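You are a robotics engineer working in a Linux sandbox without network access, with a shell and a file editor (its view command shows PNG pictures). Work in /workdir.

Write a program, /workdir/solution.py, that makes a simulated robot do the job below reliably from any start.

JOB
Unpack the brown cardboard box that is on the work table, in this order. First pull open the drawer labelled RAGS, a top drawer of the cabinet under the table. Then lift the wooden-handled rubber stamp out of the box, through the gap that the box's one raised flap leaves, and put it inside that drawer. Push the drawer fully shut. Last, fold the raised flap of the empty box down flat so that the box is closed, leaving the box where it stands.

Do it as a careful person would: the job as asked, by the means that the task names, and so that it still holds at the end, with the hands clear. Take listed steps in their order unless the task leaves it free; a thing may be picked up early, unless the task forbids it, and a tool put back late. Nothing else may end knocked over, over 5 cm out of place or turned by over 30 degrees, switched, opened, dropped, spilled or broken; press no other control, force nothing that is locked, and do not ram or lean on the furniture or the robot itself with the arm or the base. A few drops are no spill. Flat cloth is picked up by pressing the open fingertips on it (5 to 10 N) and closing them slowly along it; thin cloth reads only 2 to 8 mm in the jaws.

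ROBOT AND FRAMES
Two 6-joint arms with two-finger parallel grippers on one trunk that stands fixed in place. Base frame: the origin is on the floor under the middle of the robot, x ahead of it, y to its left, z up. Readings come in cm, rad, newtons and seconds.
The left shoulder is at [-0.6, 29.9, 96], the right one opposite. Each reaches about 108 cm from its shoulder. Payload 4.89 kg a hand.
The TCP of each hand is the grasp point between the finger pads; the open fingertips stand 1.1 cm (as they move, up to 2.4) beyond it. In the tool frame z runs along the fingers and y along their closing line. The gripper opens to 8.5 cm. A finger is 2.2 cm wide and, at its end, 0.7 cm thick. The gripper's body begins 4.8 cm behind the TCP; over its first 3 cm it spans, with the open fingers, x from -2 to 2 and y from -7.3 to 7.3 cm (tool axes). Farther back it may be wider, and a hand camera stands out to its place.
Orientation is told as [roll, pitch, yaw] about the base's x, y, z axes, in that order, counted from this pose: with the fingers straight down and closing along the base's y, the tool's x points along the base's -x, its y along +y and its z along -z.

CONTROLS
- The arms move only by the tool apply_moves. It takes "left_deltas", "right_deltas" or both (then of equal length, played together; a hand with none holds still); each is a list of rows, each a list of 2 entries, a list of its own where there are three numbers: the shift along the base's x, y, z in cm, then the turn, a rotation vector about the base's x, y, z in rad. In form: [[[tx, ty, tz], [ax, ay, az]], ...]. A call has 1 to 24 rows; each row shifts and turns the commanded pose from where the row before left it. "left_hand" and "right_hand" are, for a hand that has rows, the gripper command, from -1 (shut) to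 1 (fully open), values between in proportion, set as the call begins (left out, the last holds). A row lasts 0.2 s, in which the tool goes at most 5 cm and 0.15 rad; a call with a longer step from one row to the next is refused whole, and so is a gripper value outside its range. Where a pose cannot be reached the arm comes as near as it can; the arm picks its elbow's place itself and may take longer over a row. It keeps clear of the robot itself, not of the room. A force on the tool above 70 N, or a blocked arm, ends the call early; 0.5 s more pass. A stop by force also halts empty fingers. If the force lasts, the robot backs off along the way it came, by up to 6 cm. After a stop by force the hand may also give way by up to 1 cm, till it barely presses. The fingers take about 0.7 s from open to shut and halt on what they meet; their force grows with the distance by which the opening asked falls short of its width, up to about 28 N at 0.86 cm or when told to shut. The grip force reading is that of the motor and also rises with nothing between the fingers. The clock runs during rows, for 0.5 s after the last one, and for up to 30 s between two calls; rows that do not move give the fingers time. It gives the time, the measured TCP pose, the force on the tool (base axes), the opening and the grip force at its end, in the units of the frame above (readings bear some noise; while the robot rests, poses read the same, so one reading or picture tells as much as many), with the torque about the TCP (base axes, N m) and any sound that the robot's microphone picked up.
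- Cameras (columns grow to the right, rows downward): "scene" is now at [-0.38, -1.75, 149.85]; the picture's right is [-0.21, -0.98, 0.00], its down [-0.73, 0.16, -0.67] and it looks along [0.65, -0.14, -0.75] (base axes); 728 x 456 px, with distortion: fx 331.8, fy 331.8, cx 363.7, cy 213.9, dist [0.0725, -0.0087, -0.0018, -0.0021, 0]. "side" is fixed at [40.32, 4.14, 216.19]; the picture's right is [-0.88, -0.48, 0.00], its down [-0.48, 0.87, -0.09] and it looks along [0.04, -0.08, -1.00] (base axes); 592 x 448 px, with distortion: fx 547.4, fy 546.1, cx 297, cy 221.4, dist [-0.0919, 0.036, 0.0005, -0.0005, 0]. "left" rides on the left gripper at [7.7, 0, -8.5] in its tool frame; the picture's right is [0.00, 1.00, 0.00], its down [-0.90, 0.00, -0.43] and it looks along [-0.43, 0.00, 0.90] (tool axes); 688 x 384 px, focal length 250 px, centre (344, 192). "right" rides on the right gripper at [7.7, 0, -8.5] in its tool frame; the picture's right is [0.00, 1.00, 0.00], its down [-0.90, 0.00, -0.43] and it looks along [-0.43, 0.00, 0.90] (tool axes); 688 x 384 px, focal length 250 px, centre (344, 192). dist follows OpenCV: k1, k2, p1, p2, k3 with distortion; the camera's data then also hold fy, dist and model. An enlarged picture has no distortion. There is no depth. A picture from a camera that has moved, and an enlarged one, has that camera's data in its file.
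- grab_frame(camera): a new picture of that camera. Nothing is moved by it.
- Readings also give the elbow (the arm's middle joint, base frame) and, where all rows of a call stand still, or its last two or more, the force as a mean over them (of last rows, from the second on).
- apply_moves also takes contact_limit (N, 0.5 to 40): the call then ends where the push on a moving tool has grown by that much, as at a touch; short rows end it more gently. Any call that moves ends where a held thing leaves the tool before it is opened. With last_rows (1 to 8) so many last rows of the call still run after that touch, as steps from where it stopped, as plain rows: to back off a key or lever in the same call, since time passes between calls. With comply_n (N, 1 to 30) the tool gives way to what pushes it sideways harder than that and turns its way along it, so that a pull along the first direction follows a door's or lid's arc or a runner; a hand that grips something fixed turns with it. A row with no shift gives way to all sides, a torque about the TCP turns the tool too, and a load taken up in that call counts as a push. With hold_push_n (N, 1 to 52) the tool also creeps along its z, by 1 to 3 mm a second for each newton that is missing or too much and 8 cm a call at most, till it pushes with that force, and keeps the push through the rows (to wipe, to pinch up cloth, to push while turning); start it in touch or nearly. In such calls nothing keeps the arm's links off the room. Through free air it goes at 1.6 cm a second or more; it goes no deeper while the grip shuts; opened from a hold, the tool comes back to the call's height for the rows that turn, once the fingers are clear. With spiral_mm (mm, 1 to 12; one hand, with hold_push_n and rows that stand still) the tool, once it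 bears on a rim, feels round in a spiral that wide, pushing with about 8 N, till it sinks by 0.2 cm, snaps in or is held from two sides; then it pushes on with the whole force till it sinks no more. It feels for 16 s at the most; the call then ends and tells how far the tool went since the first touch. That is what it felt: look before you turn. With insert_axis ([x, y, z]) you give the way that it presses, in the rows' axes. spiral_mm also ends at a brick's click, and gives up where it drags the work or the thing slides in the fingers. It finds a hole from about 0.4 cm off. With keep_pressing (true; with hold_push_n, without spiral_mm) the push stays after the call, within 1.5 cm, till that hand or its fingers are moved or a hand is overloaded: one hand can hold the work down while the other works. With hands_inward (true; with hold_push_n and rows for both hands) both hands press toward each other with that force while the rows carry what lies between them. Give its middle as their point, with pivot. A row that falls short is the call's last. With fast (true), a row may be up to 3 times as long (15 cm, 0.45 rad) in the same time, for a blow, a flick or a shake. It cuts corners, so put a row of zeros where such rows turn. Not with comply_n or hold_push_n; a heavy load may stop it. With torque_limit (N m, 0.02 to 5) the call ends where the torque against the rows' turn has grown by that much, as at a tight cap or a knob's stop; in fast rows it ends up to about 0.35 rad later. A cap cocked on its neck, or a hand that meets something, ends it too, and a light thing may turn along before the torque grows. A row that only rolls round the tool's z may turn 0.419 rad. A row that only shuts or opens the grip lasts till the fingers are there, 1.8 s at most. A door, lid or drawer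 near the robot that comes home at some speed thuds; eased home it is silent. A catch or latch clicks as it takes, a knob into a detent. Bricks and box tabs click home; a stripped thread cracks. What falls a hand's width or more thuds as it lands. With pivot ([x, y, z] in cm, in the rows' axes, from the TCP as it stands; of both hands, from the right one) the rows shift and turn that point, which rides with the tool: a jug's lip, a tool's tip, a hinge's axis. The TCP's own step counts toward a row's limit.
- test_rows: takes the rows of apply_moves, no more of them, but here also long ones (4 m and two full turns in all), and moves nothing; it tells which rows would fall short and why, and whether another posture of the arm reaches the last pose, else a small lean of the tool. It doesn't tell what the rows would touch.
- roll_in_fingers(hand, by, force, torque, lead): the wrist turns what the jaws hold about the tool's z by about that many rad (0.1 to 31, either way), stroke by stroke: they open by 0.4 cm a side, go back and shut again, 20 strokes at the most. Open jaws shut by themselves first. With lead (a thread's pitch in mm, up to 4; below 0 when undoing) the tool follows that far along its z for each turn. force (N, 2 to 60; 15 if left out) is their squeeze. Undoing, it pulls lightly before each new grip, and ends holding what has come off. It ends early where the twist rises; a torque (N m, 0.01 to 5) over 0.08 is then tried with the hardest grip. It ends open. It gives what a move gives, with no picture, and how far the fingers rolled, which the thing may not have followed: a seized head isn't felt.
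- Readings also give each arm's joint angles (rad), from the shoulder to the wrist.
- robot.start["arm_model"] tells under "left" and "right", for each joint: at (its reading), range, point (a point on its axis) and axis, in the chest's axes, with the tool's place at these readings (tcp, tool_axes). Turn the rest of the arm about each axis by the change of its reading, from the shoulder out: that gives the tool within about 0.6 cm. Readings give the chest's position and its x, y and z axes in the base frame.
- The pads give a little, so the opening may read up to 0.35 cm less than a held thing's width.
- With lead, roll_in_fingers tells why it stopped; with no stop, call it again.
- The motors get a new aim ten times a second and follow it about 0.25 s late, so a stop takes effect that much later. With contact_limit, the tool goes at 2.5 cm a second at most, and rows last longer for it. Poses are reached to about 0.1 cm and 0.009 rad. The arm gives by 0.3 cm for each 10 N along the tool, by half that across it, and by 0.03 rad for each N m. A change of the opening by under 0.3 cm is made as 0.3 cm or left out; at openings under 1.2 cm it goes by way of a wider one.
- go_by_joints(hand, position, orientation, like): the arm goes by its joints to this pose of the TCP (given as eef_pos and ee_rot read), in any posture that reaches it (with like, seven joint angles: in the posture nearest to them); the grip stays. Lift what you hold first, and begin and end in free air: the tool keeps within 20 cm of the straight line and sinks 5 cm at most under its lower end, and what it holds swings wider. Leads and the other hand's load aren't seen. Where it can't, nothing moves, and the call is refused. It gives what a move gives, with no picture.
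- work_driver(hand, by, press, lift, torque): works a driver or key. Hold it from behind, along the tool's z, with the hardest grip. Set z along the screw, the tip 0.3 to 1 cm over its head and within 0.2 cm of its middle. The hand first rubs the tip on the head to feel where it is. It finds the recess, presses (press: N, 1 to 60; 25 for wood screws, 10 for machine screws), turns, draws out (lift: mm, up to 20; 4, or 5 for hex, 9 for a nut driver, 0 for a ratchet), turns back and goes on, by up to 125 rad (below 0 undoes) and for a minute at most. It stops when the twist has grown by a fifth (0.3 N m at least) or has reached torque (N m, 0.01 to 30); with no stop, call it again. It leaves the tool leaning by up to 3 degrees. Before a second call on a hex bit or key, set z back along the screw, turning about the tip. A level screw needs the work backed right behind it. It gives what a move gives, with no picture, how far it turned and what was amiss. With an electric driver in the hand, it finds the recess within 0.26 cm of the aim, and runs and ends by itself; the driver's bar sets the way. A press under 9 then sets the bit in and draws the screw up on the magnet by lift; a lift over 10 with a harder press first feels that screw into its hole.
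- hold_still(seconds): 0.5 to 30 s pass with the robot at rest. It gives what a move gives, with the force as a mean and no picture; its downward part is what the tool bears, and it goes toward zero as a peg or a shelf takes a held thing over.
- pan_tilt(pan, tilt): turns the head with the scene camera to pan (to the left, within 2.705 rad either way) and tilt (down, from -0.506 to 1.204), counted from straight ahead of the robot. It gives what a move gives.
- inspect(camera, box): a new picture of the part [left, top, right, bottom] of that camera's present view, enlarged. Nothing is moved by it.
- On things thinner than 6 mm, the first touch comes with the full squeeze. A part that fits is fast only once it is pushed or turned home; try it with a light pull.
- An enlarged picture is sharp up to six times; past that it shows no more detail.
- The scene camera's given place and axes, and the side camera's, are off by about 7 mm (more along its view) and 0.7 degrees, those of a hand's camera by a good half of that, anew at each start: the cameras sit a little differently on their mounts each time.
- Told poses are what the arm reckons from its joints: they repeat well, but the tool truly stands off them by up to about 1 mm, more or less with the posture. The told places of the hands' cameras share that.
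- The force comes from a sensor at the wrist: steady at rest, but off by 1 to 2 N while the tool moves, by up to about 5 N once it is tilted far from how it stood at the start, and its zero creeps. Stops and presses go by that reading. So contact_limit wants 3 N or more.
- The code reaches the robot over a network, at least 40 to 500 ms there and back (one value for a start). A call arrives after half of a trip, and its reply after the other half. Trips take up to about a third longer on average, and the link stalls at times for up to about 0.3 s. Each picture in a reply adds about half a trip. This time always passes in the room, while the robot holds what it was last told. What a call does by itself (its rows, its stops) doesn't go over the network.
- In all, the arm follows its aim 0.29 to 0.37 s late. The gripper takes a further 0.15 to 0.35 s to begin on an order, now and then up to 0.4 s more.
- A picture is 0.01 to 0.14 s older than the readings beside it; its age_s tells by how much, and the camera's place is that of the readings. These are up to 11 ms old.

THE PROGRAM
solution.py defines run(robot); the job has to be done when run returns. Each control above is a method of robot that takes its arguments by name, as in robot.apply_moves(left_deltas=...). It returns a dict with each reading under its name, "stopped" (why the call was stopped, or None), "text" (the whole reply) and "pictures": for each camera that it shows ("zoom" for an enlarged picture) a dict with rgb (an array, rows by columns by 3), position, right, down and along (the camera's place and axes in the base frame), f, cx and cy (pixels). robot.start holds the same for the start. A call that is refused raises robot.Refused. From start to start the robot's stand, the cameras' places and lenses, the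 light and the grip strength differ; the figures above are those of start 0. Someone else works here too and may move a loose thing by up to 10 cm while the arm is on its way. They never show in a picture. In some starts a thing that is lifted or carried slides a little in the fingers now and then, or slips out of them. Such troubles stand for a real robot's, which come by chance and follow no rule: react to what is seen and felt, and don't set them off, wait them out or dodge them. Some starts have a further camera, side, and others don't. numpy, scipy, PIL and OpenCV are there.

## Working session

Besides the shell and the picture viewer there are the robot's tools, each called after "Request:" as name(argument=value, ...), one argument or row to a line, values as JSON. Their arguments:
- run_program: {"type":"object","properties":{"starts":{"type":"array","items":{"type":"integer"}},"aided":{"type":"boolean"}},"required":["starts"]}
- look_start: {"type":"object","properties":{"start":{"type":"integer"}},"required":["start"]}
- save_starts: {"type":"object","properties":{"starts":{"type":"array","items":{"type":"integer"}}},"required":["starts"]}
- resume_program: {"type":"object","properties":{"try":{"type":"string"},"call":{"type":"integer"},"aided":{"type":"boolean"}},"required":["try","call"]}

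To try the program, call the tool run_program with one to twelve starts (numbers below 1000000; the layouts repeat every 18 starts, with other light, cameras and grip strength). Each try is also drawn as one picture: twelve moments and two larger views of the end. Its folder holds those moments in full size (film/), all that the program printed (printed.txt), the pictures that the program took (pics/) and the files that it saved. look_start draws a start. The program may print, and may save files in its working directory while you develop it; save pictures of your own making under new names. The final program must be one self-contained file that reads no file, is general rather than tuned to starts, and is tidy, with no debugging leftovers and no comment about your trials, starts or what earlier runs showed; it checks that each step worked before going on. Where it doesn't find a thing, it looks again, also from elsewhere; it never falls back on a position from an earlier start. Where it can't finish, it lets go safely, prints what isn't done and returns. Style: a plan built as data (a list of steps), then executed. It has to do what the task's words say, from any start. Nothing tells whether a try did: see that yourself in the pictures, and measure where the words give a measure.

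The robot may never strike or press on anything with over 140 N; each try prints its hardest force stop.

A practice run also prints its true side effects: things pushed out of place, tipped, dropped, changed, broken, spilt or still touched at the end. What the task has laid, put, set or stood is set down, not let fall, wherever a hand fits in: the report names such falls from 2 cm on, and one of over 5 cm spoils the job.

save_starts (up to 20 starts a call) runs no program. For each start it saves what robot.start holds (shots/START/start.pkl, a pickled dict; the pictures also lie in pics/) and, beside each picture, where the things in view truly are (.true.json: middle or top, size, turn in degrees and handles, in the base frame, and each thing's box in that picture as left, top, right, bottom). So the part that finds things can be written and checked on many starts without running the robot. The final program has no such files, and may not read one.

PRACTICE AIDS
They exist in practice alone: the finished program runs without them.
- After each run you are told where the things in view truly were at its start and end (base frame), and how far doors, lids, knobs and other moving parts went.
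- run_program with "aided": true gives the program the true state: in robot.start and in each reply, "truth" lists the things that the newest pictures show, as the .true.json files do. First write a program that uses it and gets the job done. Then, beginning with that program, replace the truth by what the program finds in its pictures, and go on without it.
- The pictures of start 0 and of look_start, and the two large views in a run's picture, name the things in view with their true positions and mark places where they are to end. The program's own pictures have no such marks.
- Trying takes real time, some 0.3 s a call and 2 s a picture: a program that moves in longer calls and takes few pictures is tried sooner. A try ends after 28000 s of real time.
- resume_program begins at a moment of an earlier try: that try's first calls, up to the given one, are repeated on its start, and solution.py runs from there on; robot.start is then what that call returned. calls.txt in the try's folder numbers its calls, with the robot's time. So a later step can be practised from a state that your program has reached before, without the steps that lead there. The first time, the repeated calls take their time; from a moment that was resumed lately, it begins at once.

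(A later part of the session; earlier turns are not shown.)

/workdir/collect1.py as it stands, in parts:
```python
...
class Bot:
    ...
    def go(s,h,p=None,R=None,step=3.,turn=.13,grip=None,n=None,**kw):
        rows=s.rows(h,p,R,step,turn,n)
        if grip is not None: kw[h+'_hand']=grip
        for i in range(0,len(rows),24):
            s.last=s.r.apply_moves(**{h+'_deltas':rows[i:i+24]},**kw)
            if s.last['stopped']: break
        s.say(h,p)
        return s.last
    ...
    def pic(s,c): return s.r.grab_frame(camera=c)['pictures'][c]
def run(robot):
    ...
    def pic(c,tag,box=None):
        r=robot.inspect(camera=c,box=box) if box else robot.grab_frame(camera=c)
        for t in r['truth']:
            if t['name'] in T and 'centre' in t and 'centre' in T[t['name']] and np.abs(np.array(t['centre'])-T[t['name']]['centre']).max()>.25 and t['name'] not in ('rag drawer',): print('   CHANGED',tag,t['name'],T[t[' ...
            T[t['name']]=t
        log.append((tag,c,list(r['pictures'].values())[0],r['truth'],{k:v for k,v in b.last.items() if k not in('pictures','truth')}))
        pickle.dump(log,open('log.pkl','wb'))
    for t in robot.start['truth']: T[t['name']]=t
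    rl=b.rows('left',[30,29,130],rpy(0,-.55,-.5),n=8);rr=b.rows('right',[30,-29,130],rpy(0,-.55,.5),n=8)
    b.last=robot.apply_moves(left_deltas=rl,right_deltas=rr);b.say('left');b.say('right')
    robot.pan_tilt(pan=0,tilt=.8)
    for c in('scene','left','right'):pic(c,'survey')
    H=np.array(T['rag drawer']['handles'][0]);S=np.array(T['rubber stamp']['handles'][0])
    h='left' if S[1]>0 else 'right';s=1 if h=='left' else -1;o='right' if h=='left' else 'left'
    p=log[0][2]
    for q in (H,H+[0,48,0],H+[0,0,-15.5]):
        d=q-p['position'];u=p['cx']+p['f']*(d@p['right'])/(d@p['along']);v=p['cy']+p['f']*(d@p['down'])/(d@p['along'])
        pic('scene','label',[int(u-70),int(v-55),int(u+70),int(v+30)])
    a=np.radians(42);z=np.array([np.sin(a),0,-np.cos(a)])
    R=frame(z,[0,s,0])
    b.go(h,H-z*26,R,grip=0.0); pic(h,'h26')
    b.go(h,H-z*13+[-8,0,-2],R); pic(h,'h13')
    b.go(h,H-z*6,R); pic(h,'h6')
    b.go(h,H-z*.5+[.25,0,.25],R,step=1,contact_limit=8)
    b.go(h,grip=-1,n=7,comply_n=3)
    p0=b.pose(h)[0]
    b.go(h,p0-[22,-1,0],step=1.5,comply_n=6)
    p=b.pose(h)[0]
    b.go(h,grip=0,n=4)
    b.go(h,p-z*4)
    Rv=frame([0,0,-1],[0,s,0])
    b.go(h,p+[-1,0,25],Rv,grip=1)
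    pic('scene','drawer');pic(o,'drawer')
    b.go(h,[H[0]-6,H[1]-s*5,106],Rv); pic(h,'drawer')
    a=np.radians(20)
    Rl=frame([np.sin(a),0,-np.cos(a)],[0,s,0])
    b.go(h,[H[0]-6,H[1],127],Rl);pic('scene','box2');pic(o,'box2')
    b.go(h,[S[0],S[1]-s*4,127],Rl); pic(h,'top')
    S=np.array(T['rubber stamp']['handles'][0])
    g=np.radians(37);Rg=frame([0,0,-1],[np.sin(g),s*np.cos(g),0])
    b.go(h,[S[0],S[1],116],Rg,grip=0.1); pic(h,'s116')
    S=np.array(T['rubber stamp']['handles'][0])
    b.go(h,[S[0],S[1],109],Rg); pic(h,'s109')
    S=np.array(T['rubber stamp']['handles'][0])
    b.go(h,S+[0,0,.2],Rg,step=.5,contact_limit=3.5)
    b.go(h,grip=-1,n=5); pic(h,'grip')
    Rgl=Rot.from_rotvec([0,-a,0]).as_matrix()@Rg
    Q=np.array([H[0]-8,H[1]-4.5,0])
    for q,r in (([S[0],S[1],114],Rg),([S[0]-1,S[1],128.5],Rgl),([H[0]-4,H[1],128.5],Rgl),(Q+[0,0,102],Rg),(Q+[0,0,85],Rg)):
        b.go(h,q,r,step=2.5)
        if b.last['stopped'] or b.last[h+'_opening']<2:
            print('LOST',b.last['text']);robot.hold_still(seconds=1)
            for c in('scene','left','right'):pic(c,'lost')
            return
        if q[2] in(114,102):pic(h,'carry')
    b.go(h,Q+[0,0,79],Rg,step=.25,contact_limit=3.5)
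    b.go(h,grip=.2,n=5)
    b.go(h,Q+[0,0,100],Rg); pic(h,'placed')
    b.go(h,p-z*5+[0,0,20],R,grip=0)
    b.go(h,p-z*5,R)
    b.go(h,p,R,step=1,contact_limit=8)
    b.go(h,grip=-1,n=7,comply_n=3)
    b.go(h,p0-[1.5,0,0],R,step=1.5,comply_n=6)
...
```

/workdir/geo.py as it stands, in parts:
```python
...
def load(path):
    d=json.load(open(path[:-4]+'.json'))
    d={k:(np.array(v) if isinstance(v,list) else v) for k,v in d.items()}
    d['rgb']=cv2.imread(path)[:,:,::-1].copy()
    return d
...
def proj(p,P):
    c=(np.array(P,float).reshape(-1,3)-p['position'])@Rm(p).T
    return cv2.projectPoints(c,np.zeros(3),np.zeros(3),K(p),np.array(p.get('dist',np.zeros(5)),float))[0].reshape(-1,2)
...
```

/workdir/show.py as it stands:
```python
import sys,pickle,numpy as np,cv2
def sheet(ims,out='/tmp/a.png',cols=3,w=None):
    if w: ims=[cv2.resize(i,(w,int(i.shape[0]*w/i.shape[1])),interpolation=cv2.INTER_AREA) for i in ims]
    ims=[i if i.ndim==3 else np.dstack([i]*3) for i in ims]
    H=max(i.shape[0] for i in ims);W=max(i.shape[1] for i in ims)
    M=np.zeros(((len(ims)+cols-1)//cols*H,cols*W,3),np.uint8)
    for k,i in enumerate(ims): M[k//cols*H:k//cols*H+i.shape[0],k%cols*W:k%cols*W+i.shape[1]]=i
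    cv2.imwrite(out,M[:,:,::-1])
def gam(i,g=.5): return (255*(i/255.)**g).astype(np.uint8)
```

```bash
cd /workdir && python3 - <<'E'
s=open('collect1.py').read()
s=s.replace("""            if t['name'] in T and 'centre' in t""","""            if ('stamp' in t['name'] or 'cardboard' in t['name']) and t['name'] in T and 'centre' in t""")
s=s.replace("""    for q in (H,H+[0,48,0],H+[0,0,-15.5]):""","""    for q in (H,):""")
s=s.replace("""b.go(h,H-z*6,R); pic(h,'h6')""","b.go(h,H-z*6,R)")
s=s.replace("""    pic('scene','drawer');pic(o,'drawer')
    b.go(h,[H[0]-6,H[1]-s*5,106],Rv); pic(h,'drawer')""","""    b.go(h,[H[0]-8,H[1],112],Rv); pic(h,'drawer')""")
s=s.replace("""        b.go(h,q,r,step=2.5)
""","""        b.go(h,q,r,step=.5,contact_limit=8) if q[2]==114 else b.go(h,q,r,step=2.5)
""")
s=s.replace("""            for c in('scene','left','right'):pic(c,'lost')
            return""","""            for c in('scene','left','right'):pic(c,'lost')
            sys.stdout=sys.__stdout__;print('LOST on way to',q,b.last[h+'_eef_pos'],T['rubber stamp'])
            return""")
s=s.replace("if q[2] in(114,102):pic(h,'carry')","if q[2] in(102,):pic(h,'carry')")
open('solution.py','w').write(s)
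open('collect2.py','w').write(s)
E
```

```text
(no output)
```

Request:
run_program(
  starts=[4,10,13,14,15,16,17,18,19,20,21,22],
  aided=true,
)

```text
start 4: the program ran to its end; ended at 113 s after 67 calls; force stops 0; side effects: none; picture: runs/011_start4/film.png
truly, at the start (base frame, cm): rag drawer middle [69.4, -4.5, 80.0], slid to 0.0 (shut 0.0, open 40.0); rubber stamp middle [69.0, -6.0, 98.5], turned 0.0 degrees; cardboard box front flap middle [61.1, -6.0, 112.2], turned to 6.0 degrees (shut -90.0, open 60.0)
truly, at the end (base frame, cm): rag drawer middle [69.4, -4.5, 80.0], slid to 0.0 (shut 0.0, open 40.0); rubber stamp middle [65.0, -8.9, 79.6], turned 0.0 degrees; cardboard box front flap middle [68.4, -6.0, 105.7], turned to -90.0 degrees (shut -90.0, open 60.0)
truly, parts that move: rag drawer slides from 0 (shut) to 400 (open) mm: 0 at the start, 0 to 219 on the way, 0 at the end; cardboard box front flap turns from -90 (shut) to 60 (open) degrees: 6 at the start, -90 to 6 on the way, -90 at the end; cardboard box left flap turns from -90 (shut) to 60 (open) degrees: -90 at the start, -90 to -90 on the way, -90 at the end; cardboard box right flap turns from -90 (shut) to 60 (open) degrees: -90 at the start, -90 to -90 on the way, -90 at the end; card drawer slides from 0 (shut) to 400 (open) mm: 0 at the start, 0 to 0 on the way, 0 at the end; cardboard box back flap turns from -90 (shut) to 60 (open) degrees: -90 at the start, -90 to -90 on the way, -90 at the end

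start 10: the program ran to its end; ended at 124 s after 67 calls; force stops 0; side effects: none; picture: runs/011_start10/film.png
truly, at the start (base frame, cm): rag drawer middle [74.4, -4.5, 80.0], slid to 0.0 (shut 0.0, open 40.0); rubber stamp middle [74.0, -6.0, 98.5], turned 0.0 degrees; cardboard box front flap middle [66.1, -6.0, 112.2], turned to 6.0 degrees (shut -90.0, open 60.0)
truly, at the end (base frame, cm): rag drawer middle [74.4, -4.5, 80.0], slid to 0.0 (shut 0.0, open 40.0); rubber stamp middle [69.8, -9.1, 79.6], turned -4.0 degrees; cardboard box front flap middle [73.4, -6.0, 105.7], turned to -90.0 degrees (shut -90.0, open 60.0)
truly, parts that move: rag drawer slides from 0 (shut) to 400 (open) mm: 0 at the start, 0 to 218.6 on the way, 0 at the end; cardboard box front flap turns from -90 (shut) to 60 (open) degrees: 6 at the start, -90 to 6 on the way, -90 at the end; cardboard box left flap turns from -90 (shut) to 60 (open) degrees: -90 at the start, -90 to -90 on the way, -90 at the end; cardboard box right flap turns from -90 (shut) to 60 (open) degrees: -90 at the start, -90 to -90 on the way, -90 at the end; card drawer slides from 0 (shut) to 400 (open) mm: 0 at the start, 0 to 0 on the way, 0 at the end; cardboard box back flap turns from -90 (shut) to 60 (open) degrees: -90 at the start, -90 to -90 on the way, -90 at the end

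start 13: the program ran to its end; ended at 132 s after 67 calls; force stops 0; side effects: none; picture: runs/011_start13/film.png
truly, at the start (base frame, cm): rag drawer middle [64.4, -4.5, 80.0], slid to 0.0 (shut 0.0, open 40.0); rubber stamp middle [64.0, -6.0, 98.5], turned 0.0 degrees; cardboard box front flap middle [56.1, -6.0, 112.2], turned to 6.0 degrees (shut -90.0, open 60.0); cardboard box right flap middle [70.0, -17.6, 105.2], turned to -90.0 degrees (shut -90.0, open 60.0); cardboard box left flap middle [70.0, 5.6, 105.2], turned to -90.0 degrees (shut -90.0, open 60.0)
truly, at the end (base frame, cm): rag drawer middle [64.4, -4.5, 80.0], slid to 0.0 (shut 0.0, open 40.0); rubber stamp middle [60.2, -8.8, 79.8], turned -4.0 degrees; cardboard box front flap middle [63.4, -6.0, 105.7], turned to -90.0 degrees (shut -90.0, open 60.0)
truly, parts that move: rag drawer slides from 0 (shut) to 400 (open) mm: 0 at the start, 0 to 218.7 on the way, 0 at the end; cardboard box front flap turns from -90 (shut) to 60 (open) degrees: 6 at the start, -90 to 6 on the way, -90 at the end; cardboard box right flap turns from -90 (shut) to 60 (open) degrees: -90 at the start, -90 to -90 on the way, -90 at the end; cardboard box left flap turns from -90 (shut) to 60 (open) degrees: -90 at the start, -90 to -90 on the way, -90 at the end; card drawer slides from 0 (shut) to 400 (open) mm: 0 at the start, 0 to 0 on the way, 0 at the end; cardboard box back flap turns from -90 (shut) to 60 (open) degrees: -90 at the start, -90 to -90 on the way, -90 at the end

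start 14: the program ran to its end; ended at 117 s after 67 calls; force stops 0; side effects: none; picture: runs/011_start14/film.png
truly, at the start (base frame, cm): rag drawer middle [74.4, -4.5, 80.0], slid to 0.0 (shut 0.0, open 40.0); rubber stamp middle [74.0, -6.0, 98.5], turned 0.0 degrees; cardboard box front flap middle [66.1, -6.0, 112.2], turned to 6.0 degrees (shut -90.0, open 60.0)
truly, at the end (base frame, cm): rag drawer middle [74.4, -4.5, 80.0], slid to 0.0 (shut 0.0, open 40.0); rubber stamp middle [70.1, -9.0, 79.6], turned 0.0 degrees; cardboard box front flap middle [73.4, -6.0, 105.7], turned to -90.0 degrees (shut -90.0, open 60.0)
truly, parts that move: rag drawer slides from 0 (shut) to 400 (open) mm: 0 at the start, 0 to 218.7 on the way, 0 at the end; cardboard box front flap turns from -90 (shut) to 60 (open) degrees: 6 at the start, -90 to 6 on the way, -90 at the end; cardboard box left flap turns from -90 (shut) to 60 (open) degrees: -90 at the start, -90 to -90 on the way, -90 at the end; cardboard box right flap turns from -90 (shut) to 60 (open) degrees: -90 at the start, -90 to -90 on the way, -90 at the end; card drawer slides from 0 (shut) to 400 (open) mm: 0 at the start, 0 to 0 on the way, 0 at the end; cardboard box back flap turns from -90 (shut) to 60 (open) degrees: -90 at the start, -90 to -90 on the way, -90 at the end

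start 15: the program ran to its end; ended at 113 s after 67 calls; force stops 0; side effects: none; picture: runs/011_start15/film.png
truly, at the start (base frame, cm): rag drawer middle [74.4, 5.5, 80.0], slid to 0.0 (shut 0.0, open 40.0); rubber stamp middle [74.0, 4.0, 98.5], turned 0.0 degrees; cardboard box front flap middle [66.1, 4.0, 112.2], turned to 6.0 degrees (shut -90.0, open 60.0)
truly, at the end (base frame, cm): rag drawer middle [74.4, 5.5, 80.0], slid to 0.0 (shut 0.0, open 40.0); rubber stamp middle [70.1, 1.0, 79.6], turned 5.0 degrees; cardboard box front flap middle [73.4, 4.0, 105.7], turned to -90.0 degrees (shut -90.0, open 60.0)
truly, parts that move: rag drawer slides from 0 (shut) to 400 (open) mm: 0 at the start, 0 to 219.3 on the way, 0 at the end; cardboard box front flap turns from -90 (shut) to 60 (open) degrees: 6 at the start, -90 to 6 on the way, -90 at the end; cardboard box left flap turns from -90 (shut) to 60 (open) degrees: -90 at the start, -90 to -90 on the way, -90 at the end; cardboard box right flap turns from -90 (shut) to 60 (open) degrees: -90 at the start, -90 to -90 on the way, -90 at the end; card drawer slides from 0 (shut) to 400 (open) mm: 0 at the start, 0 to 0 on the way, 0 at the end; cardboard box back flap turns from -90 (shut) to 60 (open) degrees: -90 at the start, -90 to -90 on the way, -90 at the end

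start 16: the program ran to its end; ended at 127 s after 67 calls; force stops 0; side effects: none; picture: runs/011_start16/film.png
truly, at the start (base frame, cm): rag drawer middle [74.4, -4.5, 80.0], slid to 0.0 (shut 0.0, open 40.0); rubber stamp middle [74.0, -6.0, 98.5], turned 0.0 degrees; cardboard box front flap middle [66.1, -6.0, 112.2], turned to 6.0 degrees (shut -90.0, open 60.0)
truly, at the end (base frame, cm): rag drawer middle [74.4, -4.5, 80.0], slid to -0.0 (shut 0.0, open 40.0); rubber stamp middle [69.9, -9.1, 79.6], turned 1.0 degrees; cardboard box front flap middle [73.4, -6.0, 105.7], turned to -90.0 degrees (shut -90.0, open 60.0)
truly, parts that move: rag drawer slides from 0 (shut) to 400 (open) mm: 0 at the start, 0 to 218.5 on the way, -0 at the end; cardboard box front flap turns from -90 (shut) to 60 (open) degrees: 6 at the start, -90 to 6 on the way, -90 at the end; cardboard box left flap turns from -90 (shut) to 60 (open) degrees: -90 at the start, -90 to -90 on the way, -90 at the end; cardboard box right flap turns from -90 (shut) to 60 (open) degrees: -90 at the start, -90 to -90 on the way, -90 at the end; card drawer slides from 0 (shut) to 400 (open) mm: 0 at the start, 0 to 0 on the way, 0 at the end; cardboard box back flap turns from -90 (shut) to 60 (open) degrees: -90 at the start, -90 to -90 on the way, -90 at the end

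start 17: the program ran to its end; ended at 115 s after 67 calls; force stops 0; side effects: none; picture: runs/011_start17/film.png
truly, at the start (base frame, cm): rag drawer middle [74.4, 5.5, 80.0], slid to 0.0 (shut 0.0, open 40.0); rubber stamp middle [74.0, 4.0, 98.5], turned 0.0 degrees; cardboard box front flap middle [66.1, 4.0, 112.2], turned to 6.0 degrees (shut -90.0, open 60.0)
truly, at the end (base frame, cm): rag drawer middle [74.4, 5.5, 80.0], slid to 0.0 (shut 0.0, open 40.0); rubber stamp middle [69.9, 1.1, 79.7], turned 5.0 degrees; cardboard box front flap middle [73.4, 4.0, 105.7], turned to -90.0 degrees (shut -90.0, open 60.0)
truly, parts that move: rag drawer slides from 0 (shut) to 400 (open) mm: 0 at the start, 0 to 219.3 on the way, 0 at the end; cardboard box front flap turns from -90 (shut) to 60 (open) degrees: 6 at the start, -90 to 6 on the way, -90 at the end; cardboard box left flap turns from -90 (shut) to 60 (open) degrees: -90 at the start, -90 to -90 on the way, -90 at the end; cardboard box right flap turns from -90 (shut) to 60 (open) degrees: -90 at the start, -90 to -90 on the way, -90 at the end; card drawer slides from 0 (shut) to 400 (open) mm: 0 at the start, 0 to 0 on the way, 0 at the end; cardboard box back flap turns from -90 (shut) to 60 (open) degrees: -90 at the start, -90 to -90 on the way, -90 at the end

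start 18: the program ran to its end; ended at 121 s after 67 calls; force stops 0; side effects: none; picture: runs/011_start18/film.png
truly, at the start (base frame, cm): rag drawer middle [69.4, -4.5, 80.0], slid to 0.0 (shut 0.0, open 40.0); rubber stamp middle [69.0, -6.0, 98.5], turned 0.0 degrees; cardboard box front flap middle [61.1, -6.0, 112.2], turned to 6.0 degrees (shut -90.0, open 60.0); cardboard box left flap middle [75.0, 5.6, 105.2], turned to -90.0 degrees (shut -90.0, open 60.0)
truly, at the end (base frame, cm): rag drawer middle [69.4, -4.5, 80.0], slid to 0.0 (shut 0.0, open 40.0); rubber stamp middle [65.1, -9.0, 79.6], turned 1.0 degrees; cardboard box front flap middle [68.4, -6.0, 105.7], turned to -90.0 degrees (shut -90.0, open 60.0)
truly, parts that move: rag drawer slides from 0 (shut) to 400 (open) mm: 0 at the start, 0 to 218.8 on the way, 0 at the end; cardboard box front flap turns from -90 (shut) to 60 (open) degrees: 6 at the start, -90 to 6 on the way, -90 at the end; cardboard box left flap turns from -90 (shut) to 60 (open) degrees: -90 at the start, -90 to -90 on the way, -90 at the end; cardboard box right flap turns from -90 (shut) to 60 (open) degrees: -90 at the start, -90 to -90 on the way, -90 at the end; card drawer slides from 0 (shut) to 400 (open) mm: 0 at the start, 0 to 0 on the way, 0 at the end; cardboard box back flap turns from -90 (shut) to 60 (open) degrees: -90 at the start, -90 to -90 on the way, -90 at the end

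start 19: the program ran to its end; ended at 114 s after 67 calls; force stops 0; side effects: none; picture: runs/011_start19/film.png
truly, at the start (base frame, cm): rag drawer middle [64.4, -4.5, 80.0], slid to 0.0 (shut 0.0, open 40.0); rubber stamp middle [64.0, -6.0, 98.5], turned 0.0 degrees; cardboard box front flap middle [56.1, -6.0, 112.2], turned to 6.0 degrees (shut -90.0, open 60.0); cardboard box left flap middle [70.0, 5.6, 105.2], turned to -90.0 degrees (shut -90.0, open 60.0)
truly, at the end (base frame, cm): rag drawer middle [64.4, -4.5, 80.0], slid to 0.0 (shut 0.0, open 40.0); rubber stamp middle [60.0, -9.0, 79.6], turned -4.0 degrees; cardboard box front flap middle [63.4, -6.0, 105.7], turned to -90.0 degrees (shut -90.0, open 60.0)
truly, parts that move: rag drawer slides from 0 (shut) to 400 (open) mm: 0 at the start, 0 to 218.5 on the way, 0 at the end; cardboard box front flap turns from -90 (shut) to 60 (open) degrees: 6 at the start, -90 to 6 on the way, -90 at the end; cardboard box left flap turns from -90 (shut) to 60 (open) degrees: -90 at the start, -90 to -90 on the way, -90 at the end; cardboard box right flap turns from -90 (shut) to 60 (open) degrees: -90 at the start, -90 to -90 on the way, -90 at the end; card drawer slides from 0 (shut) to 400 (open) mm: 0 at the start, 0 to 0 on the way, 0 at the end; cardboard box back flap turns from -90 (shut) to 60 (open) degrees: -90 at the start, -90 to -90 on the way, -90 at the end

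start 20: the program ran to its end; ended at 112 s after 67 calls; force stops 0; side effects: none; picture: runs/011_start20/film.png
truly, at the start (base frame, cm): rag drawer middle [74.4, -4.5, 80.0], slid to 0.0 (shut 0.0, open 40.0); rubber stamp middle [74.0, -6.0, 98.5], turned 0.0 degrees; cardboard box front flap middle [66.1, -6.0, 112.2], turned to 6.0 degrees (shut -90.0, open 60.0)
truly, at the end (base frame, cm): rag drawer middle [74.4, -4.5, 80.0], slid to 0.0 (shut 0.0, open 40.0); rubber stamp middle [70.1, -9.0, 79.6], turned 0.0 degrees; cardboard box front flap middle [73.4, -6.0, 105.7], turned to -90.0 degrees (shut -90.0, open 60.0)
truly, parts that move: rag drawer slides from 0 (shut) to 400 (open) mm: 0 at the start, 0 to 219 on the way, 0 at the end; cardboard box front flap turns from -90 (shut) to 60 (open) degrees: 6 at the start, -90 to 6 on the way, -90 at the end; cardboard box left flap turns from -90 (shut) to 60 (open) degrees: -90 at the start, -90 to -90 on the way, -90 at the end; cardboard box right flap turns from -90 (shut) to 60 (open) degrees: -90 at the start, -90 to -90 on the way, -90 at the end; card drawer slides from 0 (shut) to 400 (open) mm: 0 at the start, 0 to 0 on the way, 0 at the end; cardboard box back flap turns from -90 (shut) to 60 (open) degrees: -90 at the start, -90 to -90 on the way, -90 at the end

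start 21: the program ran to its end; ended at 110 s after 67 calls; force stops 0; side effects: none; picture: runs/011_start21/film.png
truly, at the start (base frame, cm): rag drawer middle [74.4, 5.5, 80.0], slid to 0.0 (shut 0.0, open 40.0); rubber stamp middle [74.0, 4.0, 98.5], turned 0.0 degrees; cardboard box front flap middle [66.1, 4.0, 112.2], turned to 6.0 degrees (shut -90.0, open 60.0)
truly, at the end (base frame, cm): rag drawer middle [74.4, 5.5, 80.0], slid to 0.0 (shut 0.0, open 40.0); rubber stamp middle [70.0, 1.0, 79.6], turned 0.0 degrees; cardboard box front flap middle [73.3, 4.0, 105.7], turned to -90.0 degrees (shut -90.0, open 60.0)
truly, parts that move: rag drawer slides from 0 (shut) to 400 (open) mm: 0 at the start, 0 to 219.4 on the way, 0 at the end; cardboard box front flap turns from -90 (shut) to 60 (open) degrees: 6 at the start, -90 to 6 on the way, -90 at the end; cardboard box left flap turns from -90 (shut) to 60 (open) degrees: -90 at the start, -90 to -90 on the way, -90 at the end; cardboard box right flap turns from -90 (shut) to 60 (open) degrees: -90 at the start, -90 to -90 on the way, -90 at the end; card drawer slides from 0 (shut) to 400 (open) mm: 0 at the start, 0 to 0 on the way, 0 at the end; cardboard box back flap turns from -90 (shut) to 60 (open) degrees: -90 at the start, -90 to -90 on the way, -90 at the end

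start 22: the program ran to its end; ended at 117 s after 67 calls; force stops 0; side effects: none; picture: runs/011_start22/film.png
truly, at the start (base frame, cm): rag drawer middle [69.4, -4.5, 80.0], slid to 0.0 (shut 0.0, open 40.0); rubber stamp middle [69.0, -6.0, 98.5], turned 0.0 degrees; cardboard box front flap middle [61.1, -6.0, 112.2], turned to 6.0 degrees (shut -90.0, open 60.0)
truly, at the end (base frame, cm): rag drawer middle [69.4, -4.5, 80.0], slid to 0.0 (shut 0.0, open 40.0); rubber stamp middle [65.0, -9.0, 79.8], turned -6.0 degrees; cardboard box front flap middle [68.4, -6.0, 105.7], turned to -90.0 degrees (shut -90.0, open 60.0)
truly, parts that move: rag drawer slides from 0 (shut) to 400 (open) mm: 0 at the start, 0 to 218.7 on the way, 0 at the end; cardboard box front flap turns from -90 (shut) to 60 (open) degrees: 6 at the start, -90 to 6 on the way, -90 at the end; cardboard box left flap turns from -90 (shut) to 60 (open) degrees: -90 at the start, -90 to -90 on the way, -90 at the end; cardboard box right flap turns from -90 (shut) to 60 (open) degrees: -90 at the start, -90 to -90 on the way, -90 at the end; card drawer slides from 0 (shut) to 400 (open) mm: 0 at the start, 0 to 0 on the way, 0 at the end; cardboard box back flap turns from -90 (shut) to 60 (open) degrees: -90 at the start, -90 to -90 on the way, -90 at the end
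```

```bash
cd /workdir && cat > data.py <<'E'
import pickle,glob,numpy as np,geo
RUNS=sorted(glob.glob('runs/007_*')+glob.glob('runs/008_*')+glob.glob('runs/011_*'))
def run(d):
    L=pickle.load(open(d+'/log.pkl','rb'));P={};T={}
    for tag,c,p,t,last in L:
        p=dict(p);p['last']=last;p['camera']=c;p['truth']={x['name']:x for x in t if not(x['name']=='rag drawer' and 'top' in x)}
        P.setdefault((tag,c),p)
        for k,v in p['truth'].items(): T.setdefault(k,v)
    for c in('scene','left','right'): P['start',c]=geo.load(d+f'/pics/000_{c}.png')
    h='left' if ('top','left') in P else 'right'
    return P,T,h
E
python3 - <<'E'
from show import *;import data
ims=[]
for d in data.RUNS[::2]:
    P,T,h=data.run(d)
    a,b=P['start',h]['rgb'],P['survey',h]['rgb']
    ims.append(cv2.resize(np.maximum(a,b)[205:305,205:485],None,fx=2,fy=2,interpolation=cv2.INTER_NEAREST))
sheet(ims,cols=3)
E
```

```text
(no output)
```

View /tmp/a.png

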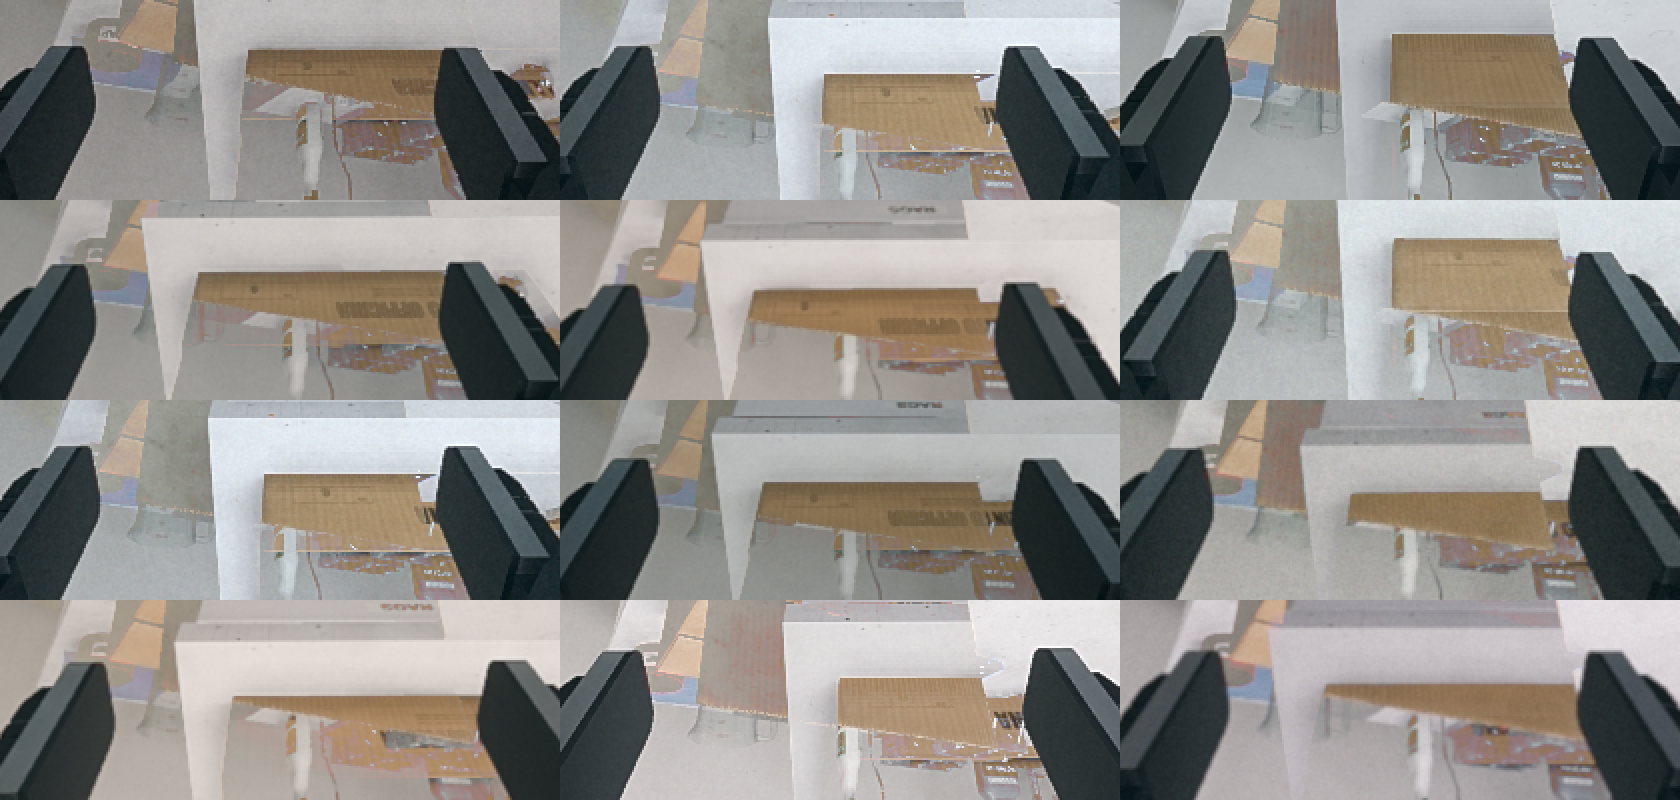

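```bash
cd /workdir && cat > t_cal.py <<'E'
import data,numpy as np,cv2,geo
from base import rpy
def feats(pics):
    red=np.max([p['rgb'][...,0] for p in pics],0).astype(np.float32)
    red=cv2.GaussianBlur(red,(0,0),.8)
    zone=red[200:310,215:473]
    dark,light=np.percentile(zone,10),np.percentile(zone,60)
    m=(red<dark+.5*(light-dark)).astype(np.uint8)
    m[:200]=0;m[310:]=0
    m=cv2.morphologyEx(m,cv2.MORPH_OPEN,np.ones((5,5),np.uint8))
    n,lab,st,_=cv2.connectedComponentsWithStats(m[:,215:473])
    k=1+np.argsort(-st[1:,4])[:2];k=k[np.argsort(st[k,0])]
    a,b=st[k]
    return a[0]+a[2]+215-.5,b[0]+215-.5,a[1]-.5,b[1]-.5
if __name__=='__main__':
  F=[]
  for d in data.RUNS:
    P,T,h=data.run(d)
    for c in('left','right'):
        f=feats([P['start',c],P['survey',c]]);F.append(f+(P['start',c]['f'],))
        print(d[5:],c,f,P['start',c]['f'])
  F=np.array(F);print(F.mean(0),F.std(0),np.median(F,0))
E
python3 t_cal.py | tail -30
```

```text
008_start8 left (np.float64(256.5), np.float64(431.5), np.float64(228.5), np.float64(228.5)) 250.3
008_start8 right (np.float64(262.5), np.float64(428.5), np.float64(229.5), np.float64(231.5)) 250.3
008_start9 left (np.float64(256.5), np.float64(432.5), np.float64(227.5), np.float64(227.5)) 250.3
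008_start9 right (np.float64(263.5), np.float64(434.5), np.float64(229.5), np.float64(229.5)) 250.3
011_start10 left (np.float64(245.5), np.float64(432.5), np.float64(244.5), np.float64(244.5)) 250.3
011_start10 right (np.float64(254.5), np.float64(421.5), np.float64(227.5), np.float64(228.5)) 250.3
011_start13 left (np.float64(258.5), np.float64(433.5), np.float64(239.5), np.float64(240.5)) 250.3
011_start13 right (np.float64(247.5), np.float64(427.5), np.float64(248.5), np.float64(248.5)) 250.3
011_start14 left (np.float64(252.5), np.float64(423.5), np.float64(234.5), np.float64(234.5)) 250.3
011_start14 right (np.float64(254.5), np.float64(422.5), np.float64(233.5), np.float64(234.5)) 250.3
011_start15 left (np.float64(258.5), np.float64(444.5), np.float64(238.5), np.float64(239.5)) 250.3
011_start15 right (np.float64(253.5), np.float64(434.5), np.float64(240.5), np.float64(241.5)) 250.3
011_start16 left (np.float64(246.5), np.float64(443.5), np.float64(241.5), np.float64(243.5)) 250.3
011_start16 right (np.float64(251.5), np.float64(428.5), np.float64(229.5), np.float64(228.5)) 250.3
011_start17 left (np.float64(244.5), np.float64(425.5), np.float64(231.5), np.float64(232.5)) 250.3
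011_start17 right (np.float64(259.5), np.float64(431.5), np.float64(240.5), np.float64(240.5)) 250.3
011_start18 left (np.float64(247.5), np.float64(422.5), np.float64(233.5), np.float64(234.5)) 250.3
011_start18 right (np.float64(262.5), np.float64(442.5), np.float64(235.5), np.float64(235.5)) 250.3
011_start19 left (np.float64(265.5), np.float64(429.5), np.float64(228.5), np.float64(228.5)) 250.3
011_start19 right (np.float64(247.5), np.float64(424.5), np.float64(227.5), np.float64(226.5)) 250.3
011_start20 left (np.float64(265.5), np.float64(433.5), np.float64(242.5), np.float64(242.5)) 250.3
011_start20 right (np.float64(251.5), np.float64(435.5), np.float64(230.5), np.float64(228.5)) 250.3
011_start21 left (np.float64(252.5), np.float64(425.5), np.float64(244.5), np.float64(245.5)) 250.3
011_start21 right (np.float64(251.5), np.float64(432.5), np.float64(244.5), np.float64(246.5)) 250.3
011_start22 left (np.float64(261.5), np.float64(422.5), np.float64(245.5), np.float64(246.5)) 250.3
011_start22 right (np.float64(259.5), np.float64(432.5), np.float64(229.5), np.float64(230.5)) 250.3
011_start4 left (np.float64(250.5), np.float64(434.5), np.float64(245.5), np.float64(244.5)) 250.3
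011_start4 right (np.float64(252.5), np.float64(423.5), np.float64(236.5), np.float64(236.5)) 250.3
[254.875      430.47916667 235.97916667 236.35416667 250.3       ] [5.61480558e+00 5.70631807e+00 6.80070334e+00 6.83736543e+00
 1.70530257e-13] [254.5 432.  235.  235.5 250.3]
```

```bash
cd /workdir && cat > t_rect.py <<'E'
from show import *;import geo
L=pickle.load(open('runs/009_start10/log.pkl','rb'))
def rect(p,c,z,r=6,s=50):
    g=np.arange(-r,r,1/s);X,Y=np.meshgrid(c[0]+g,c[1]-g)
    uv=geo.proj(p,np.stack([X,Y,np.full_like(X,z)],-1).reshape(-1,3)).reshape(*X.shape,2).astype(np.float32)
    im=gam(cv2.remap(p['rgb'],uv[...,0],uv[...,1],cv2.INTER_CUBIC)).copy()
    for k in range(0,2*r*s,s): im[k,::4]=(0,255,0);im[::4,k]=(0,255,0)
    return im
z=[e for e in L if e[0]=='z'][0][2];v=[e for e in L if e[0]=='v'][4][2]
sheet([rect(z,(78.8,-.5),97.8),rect(z,(78.8,-.5),96.2),rect(v,(78.8,-.5),97.8)])
E
python3 t_rect.py
```

```text
(no output)
```

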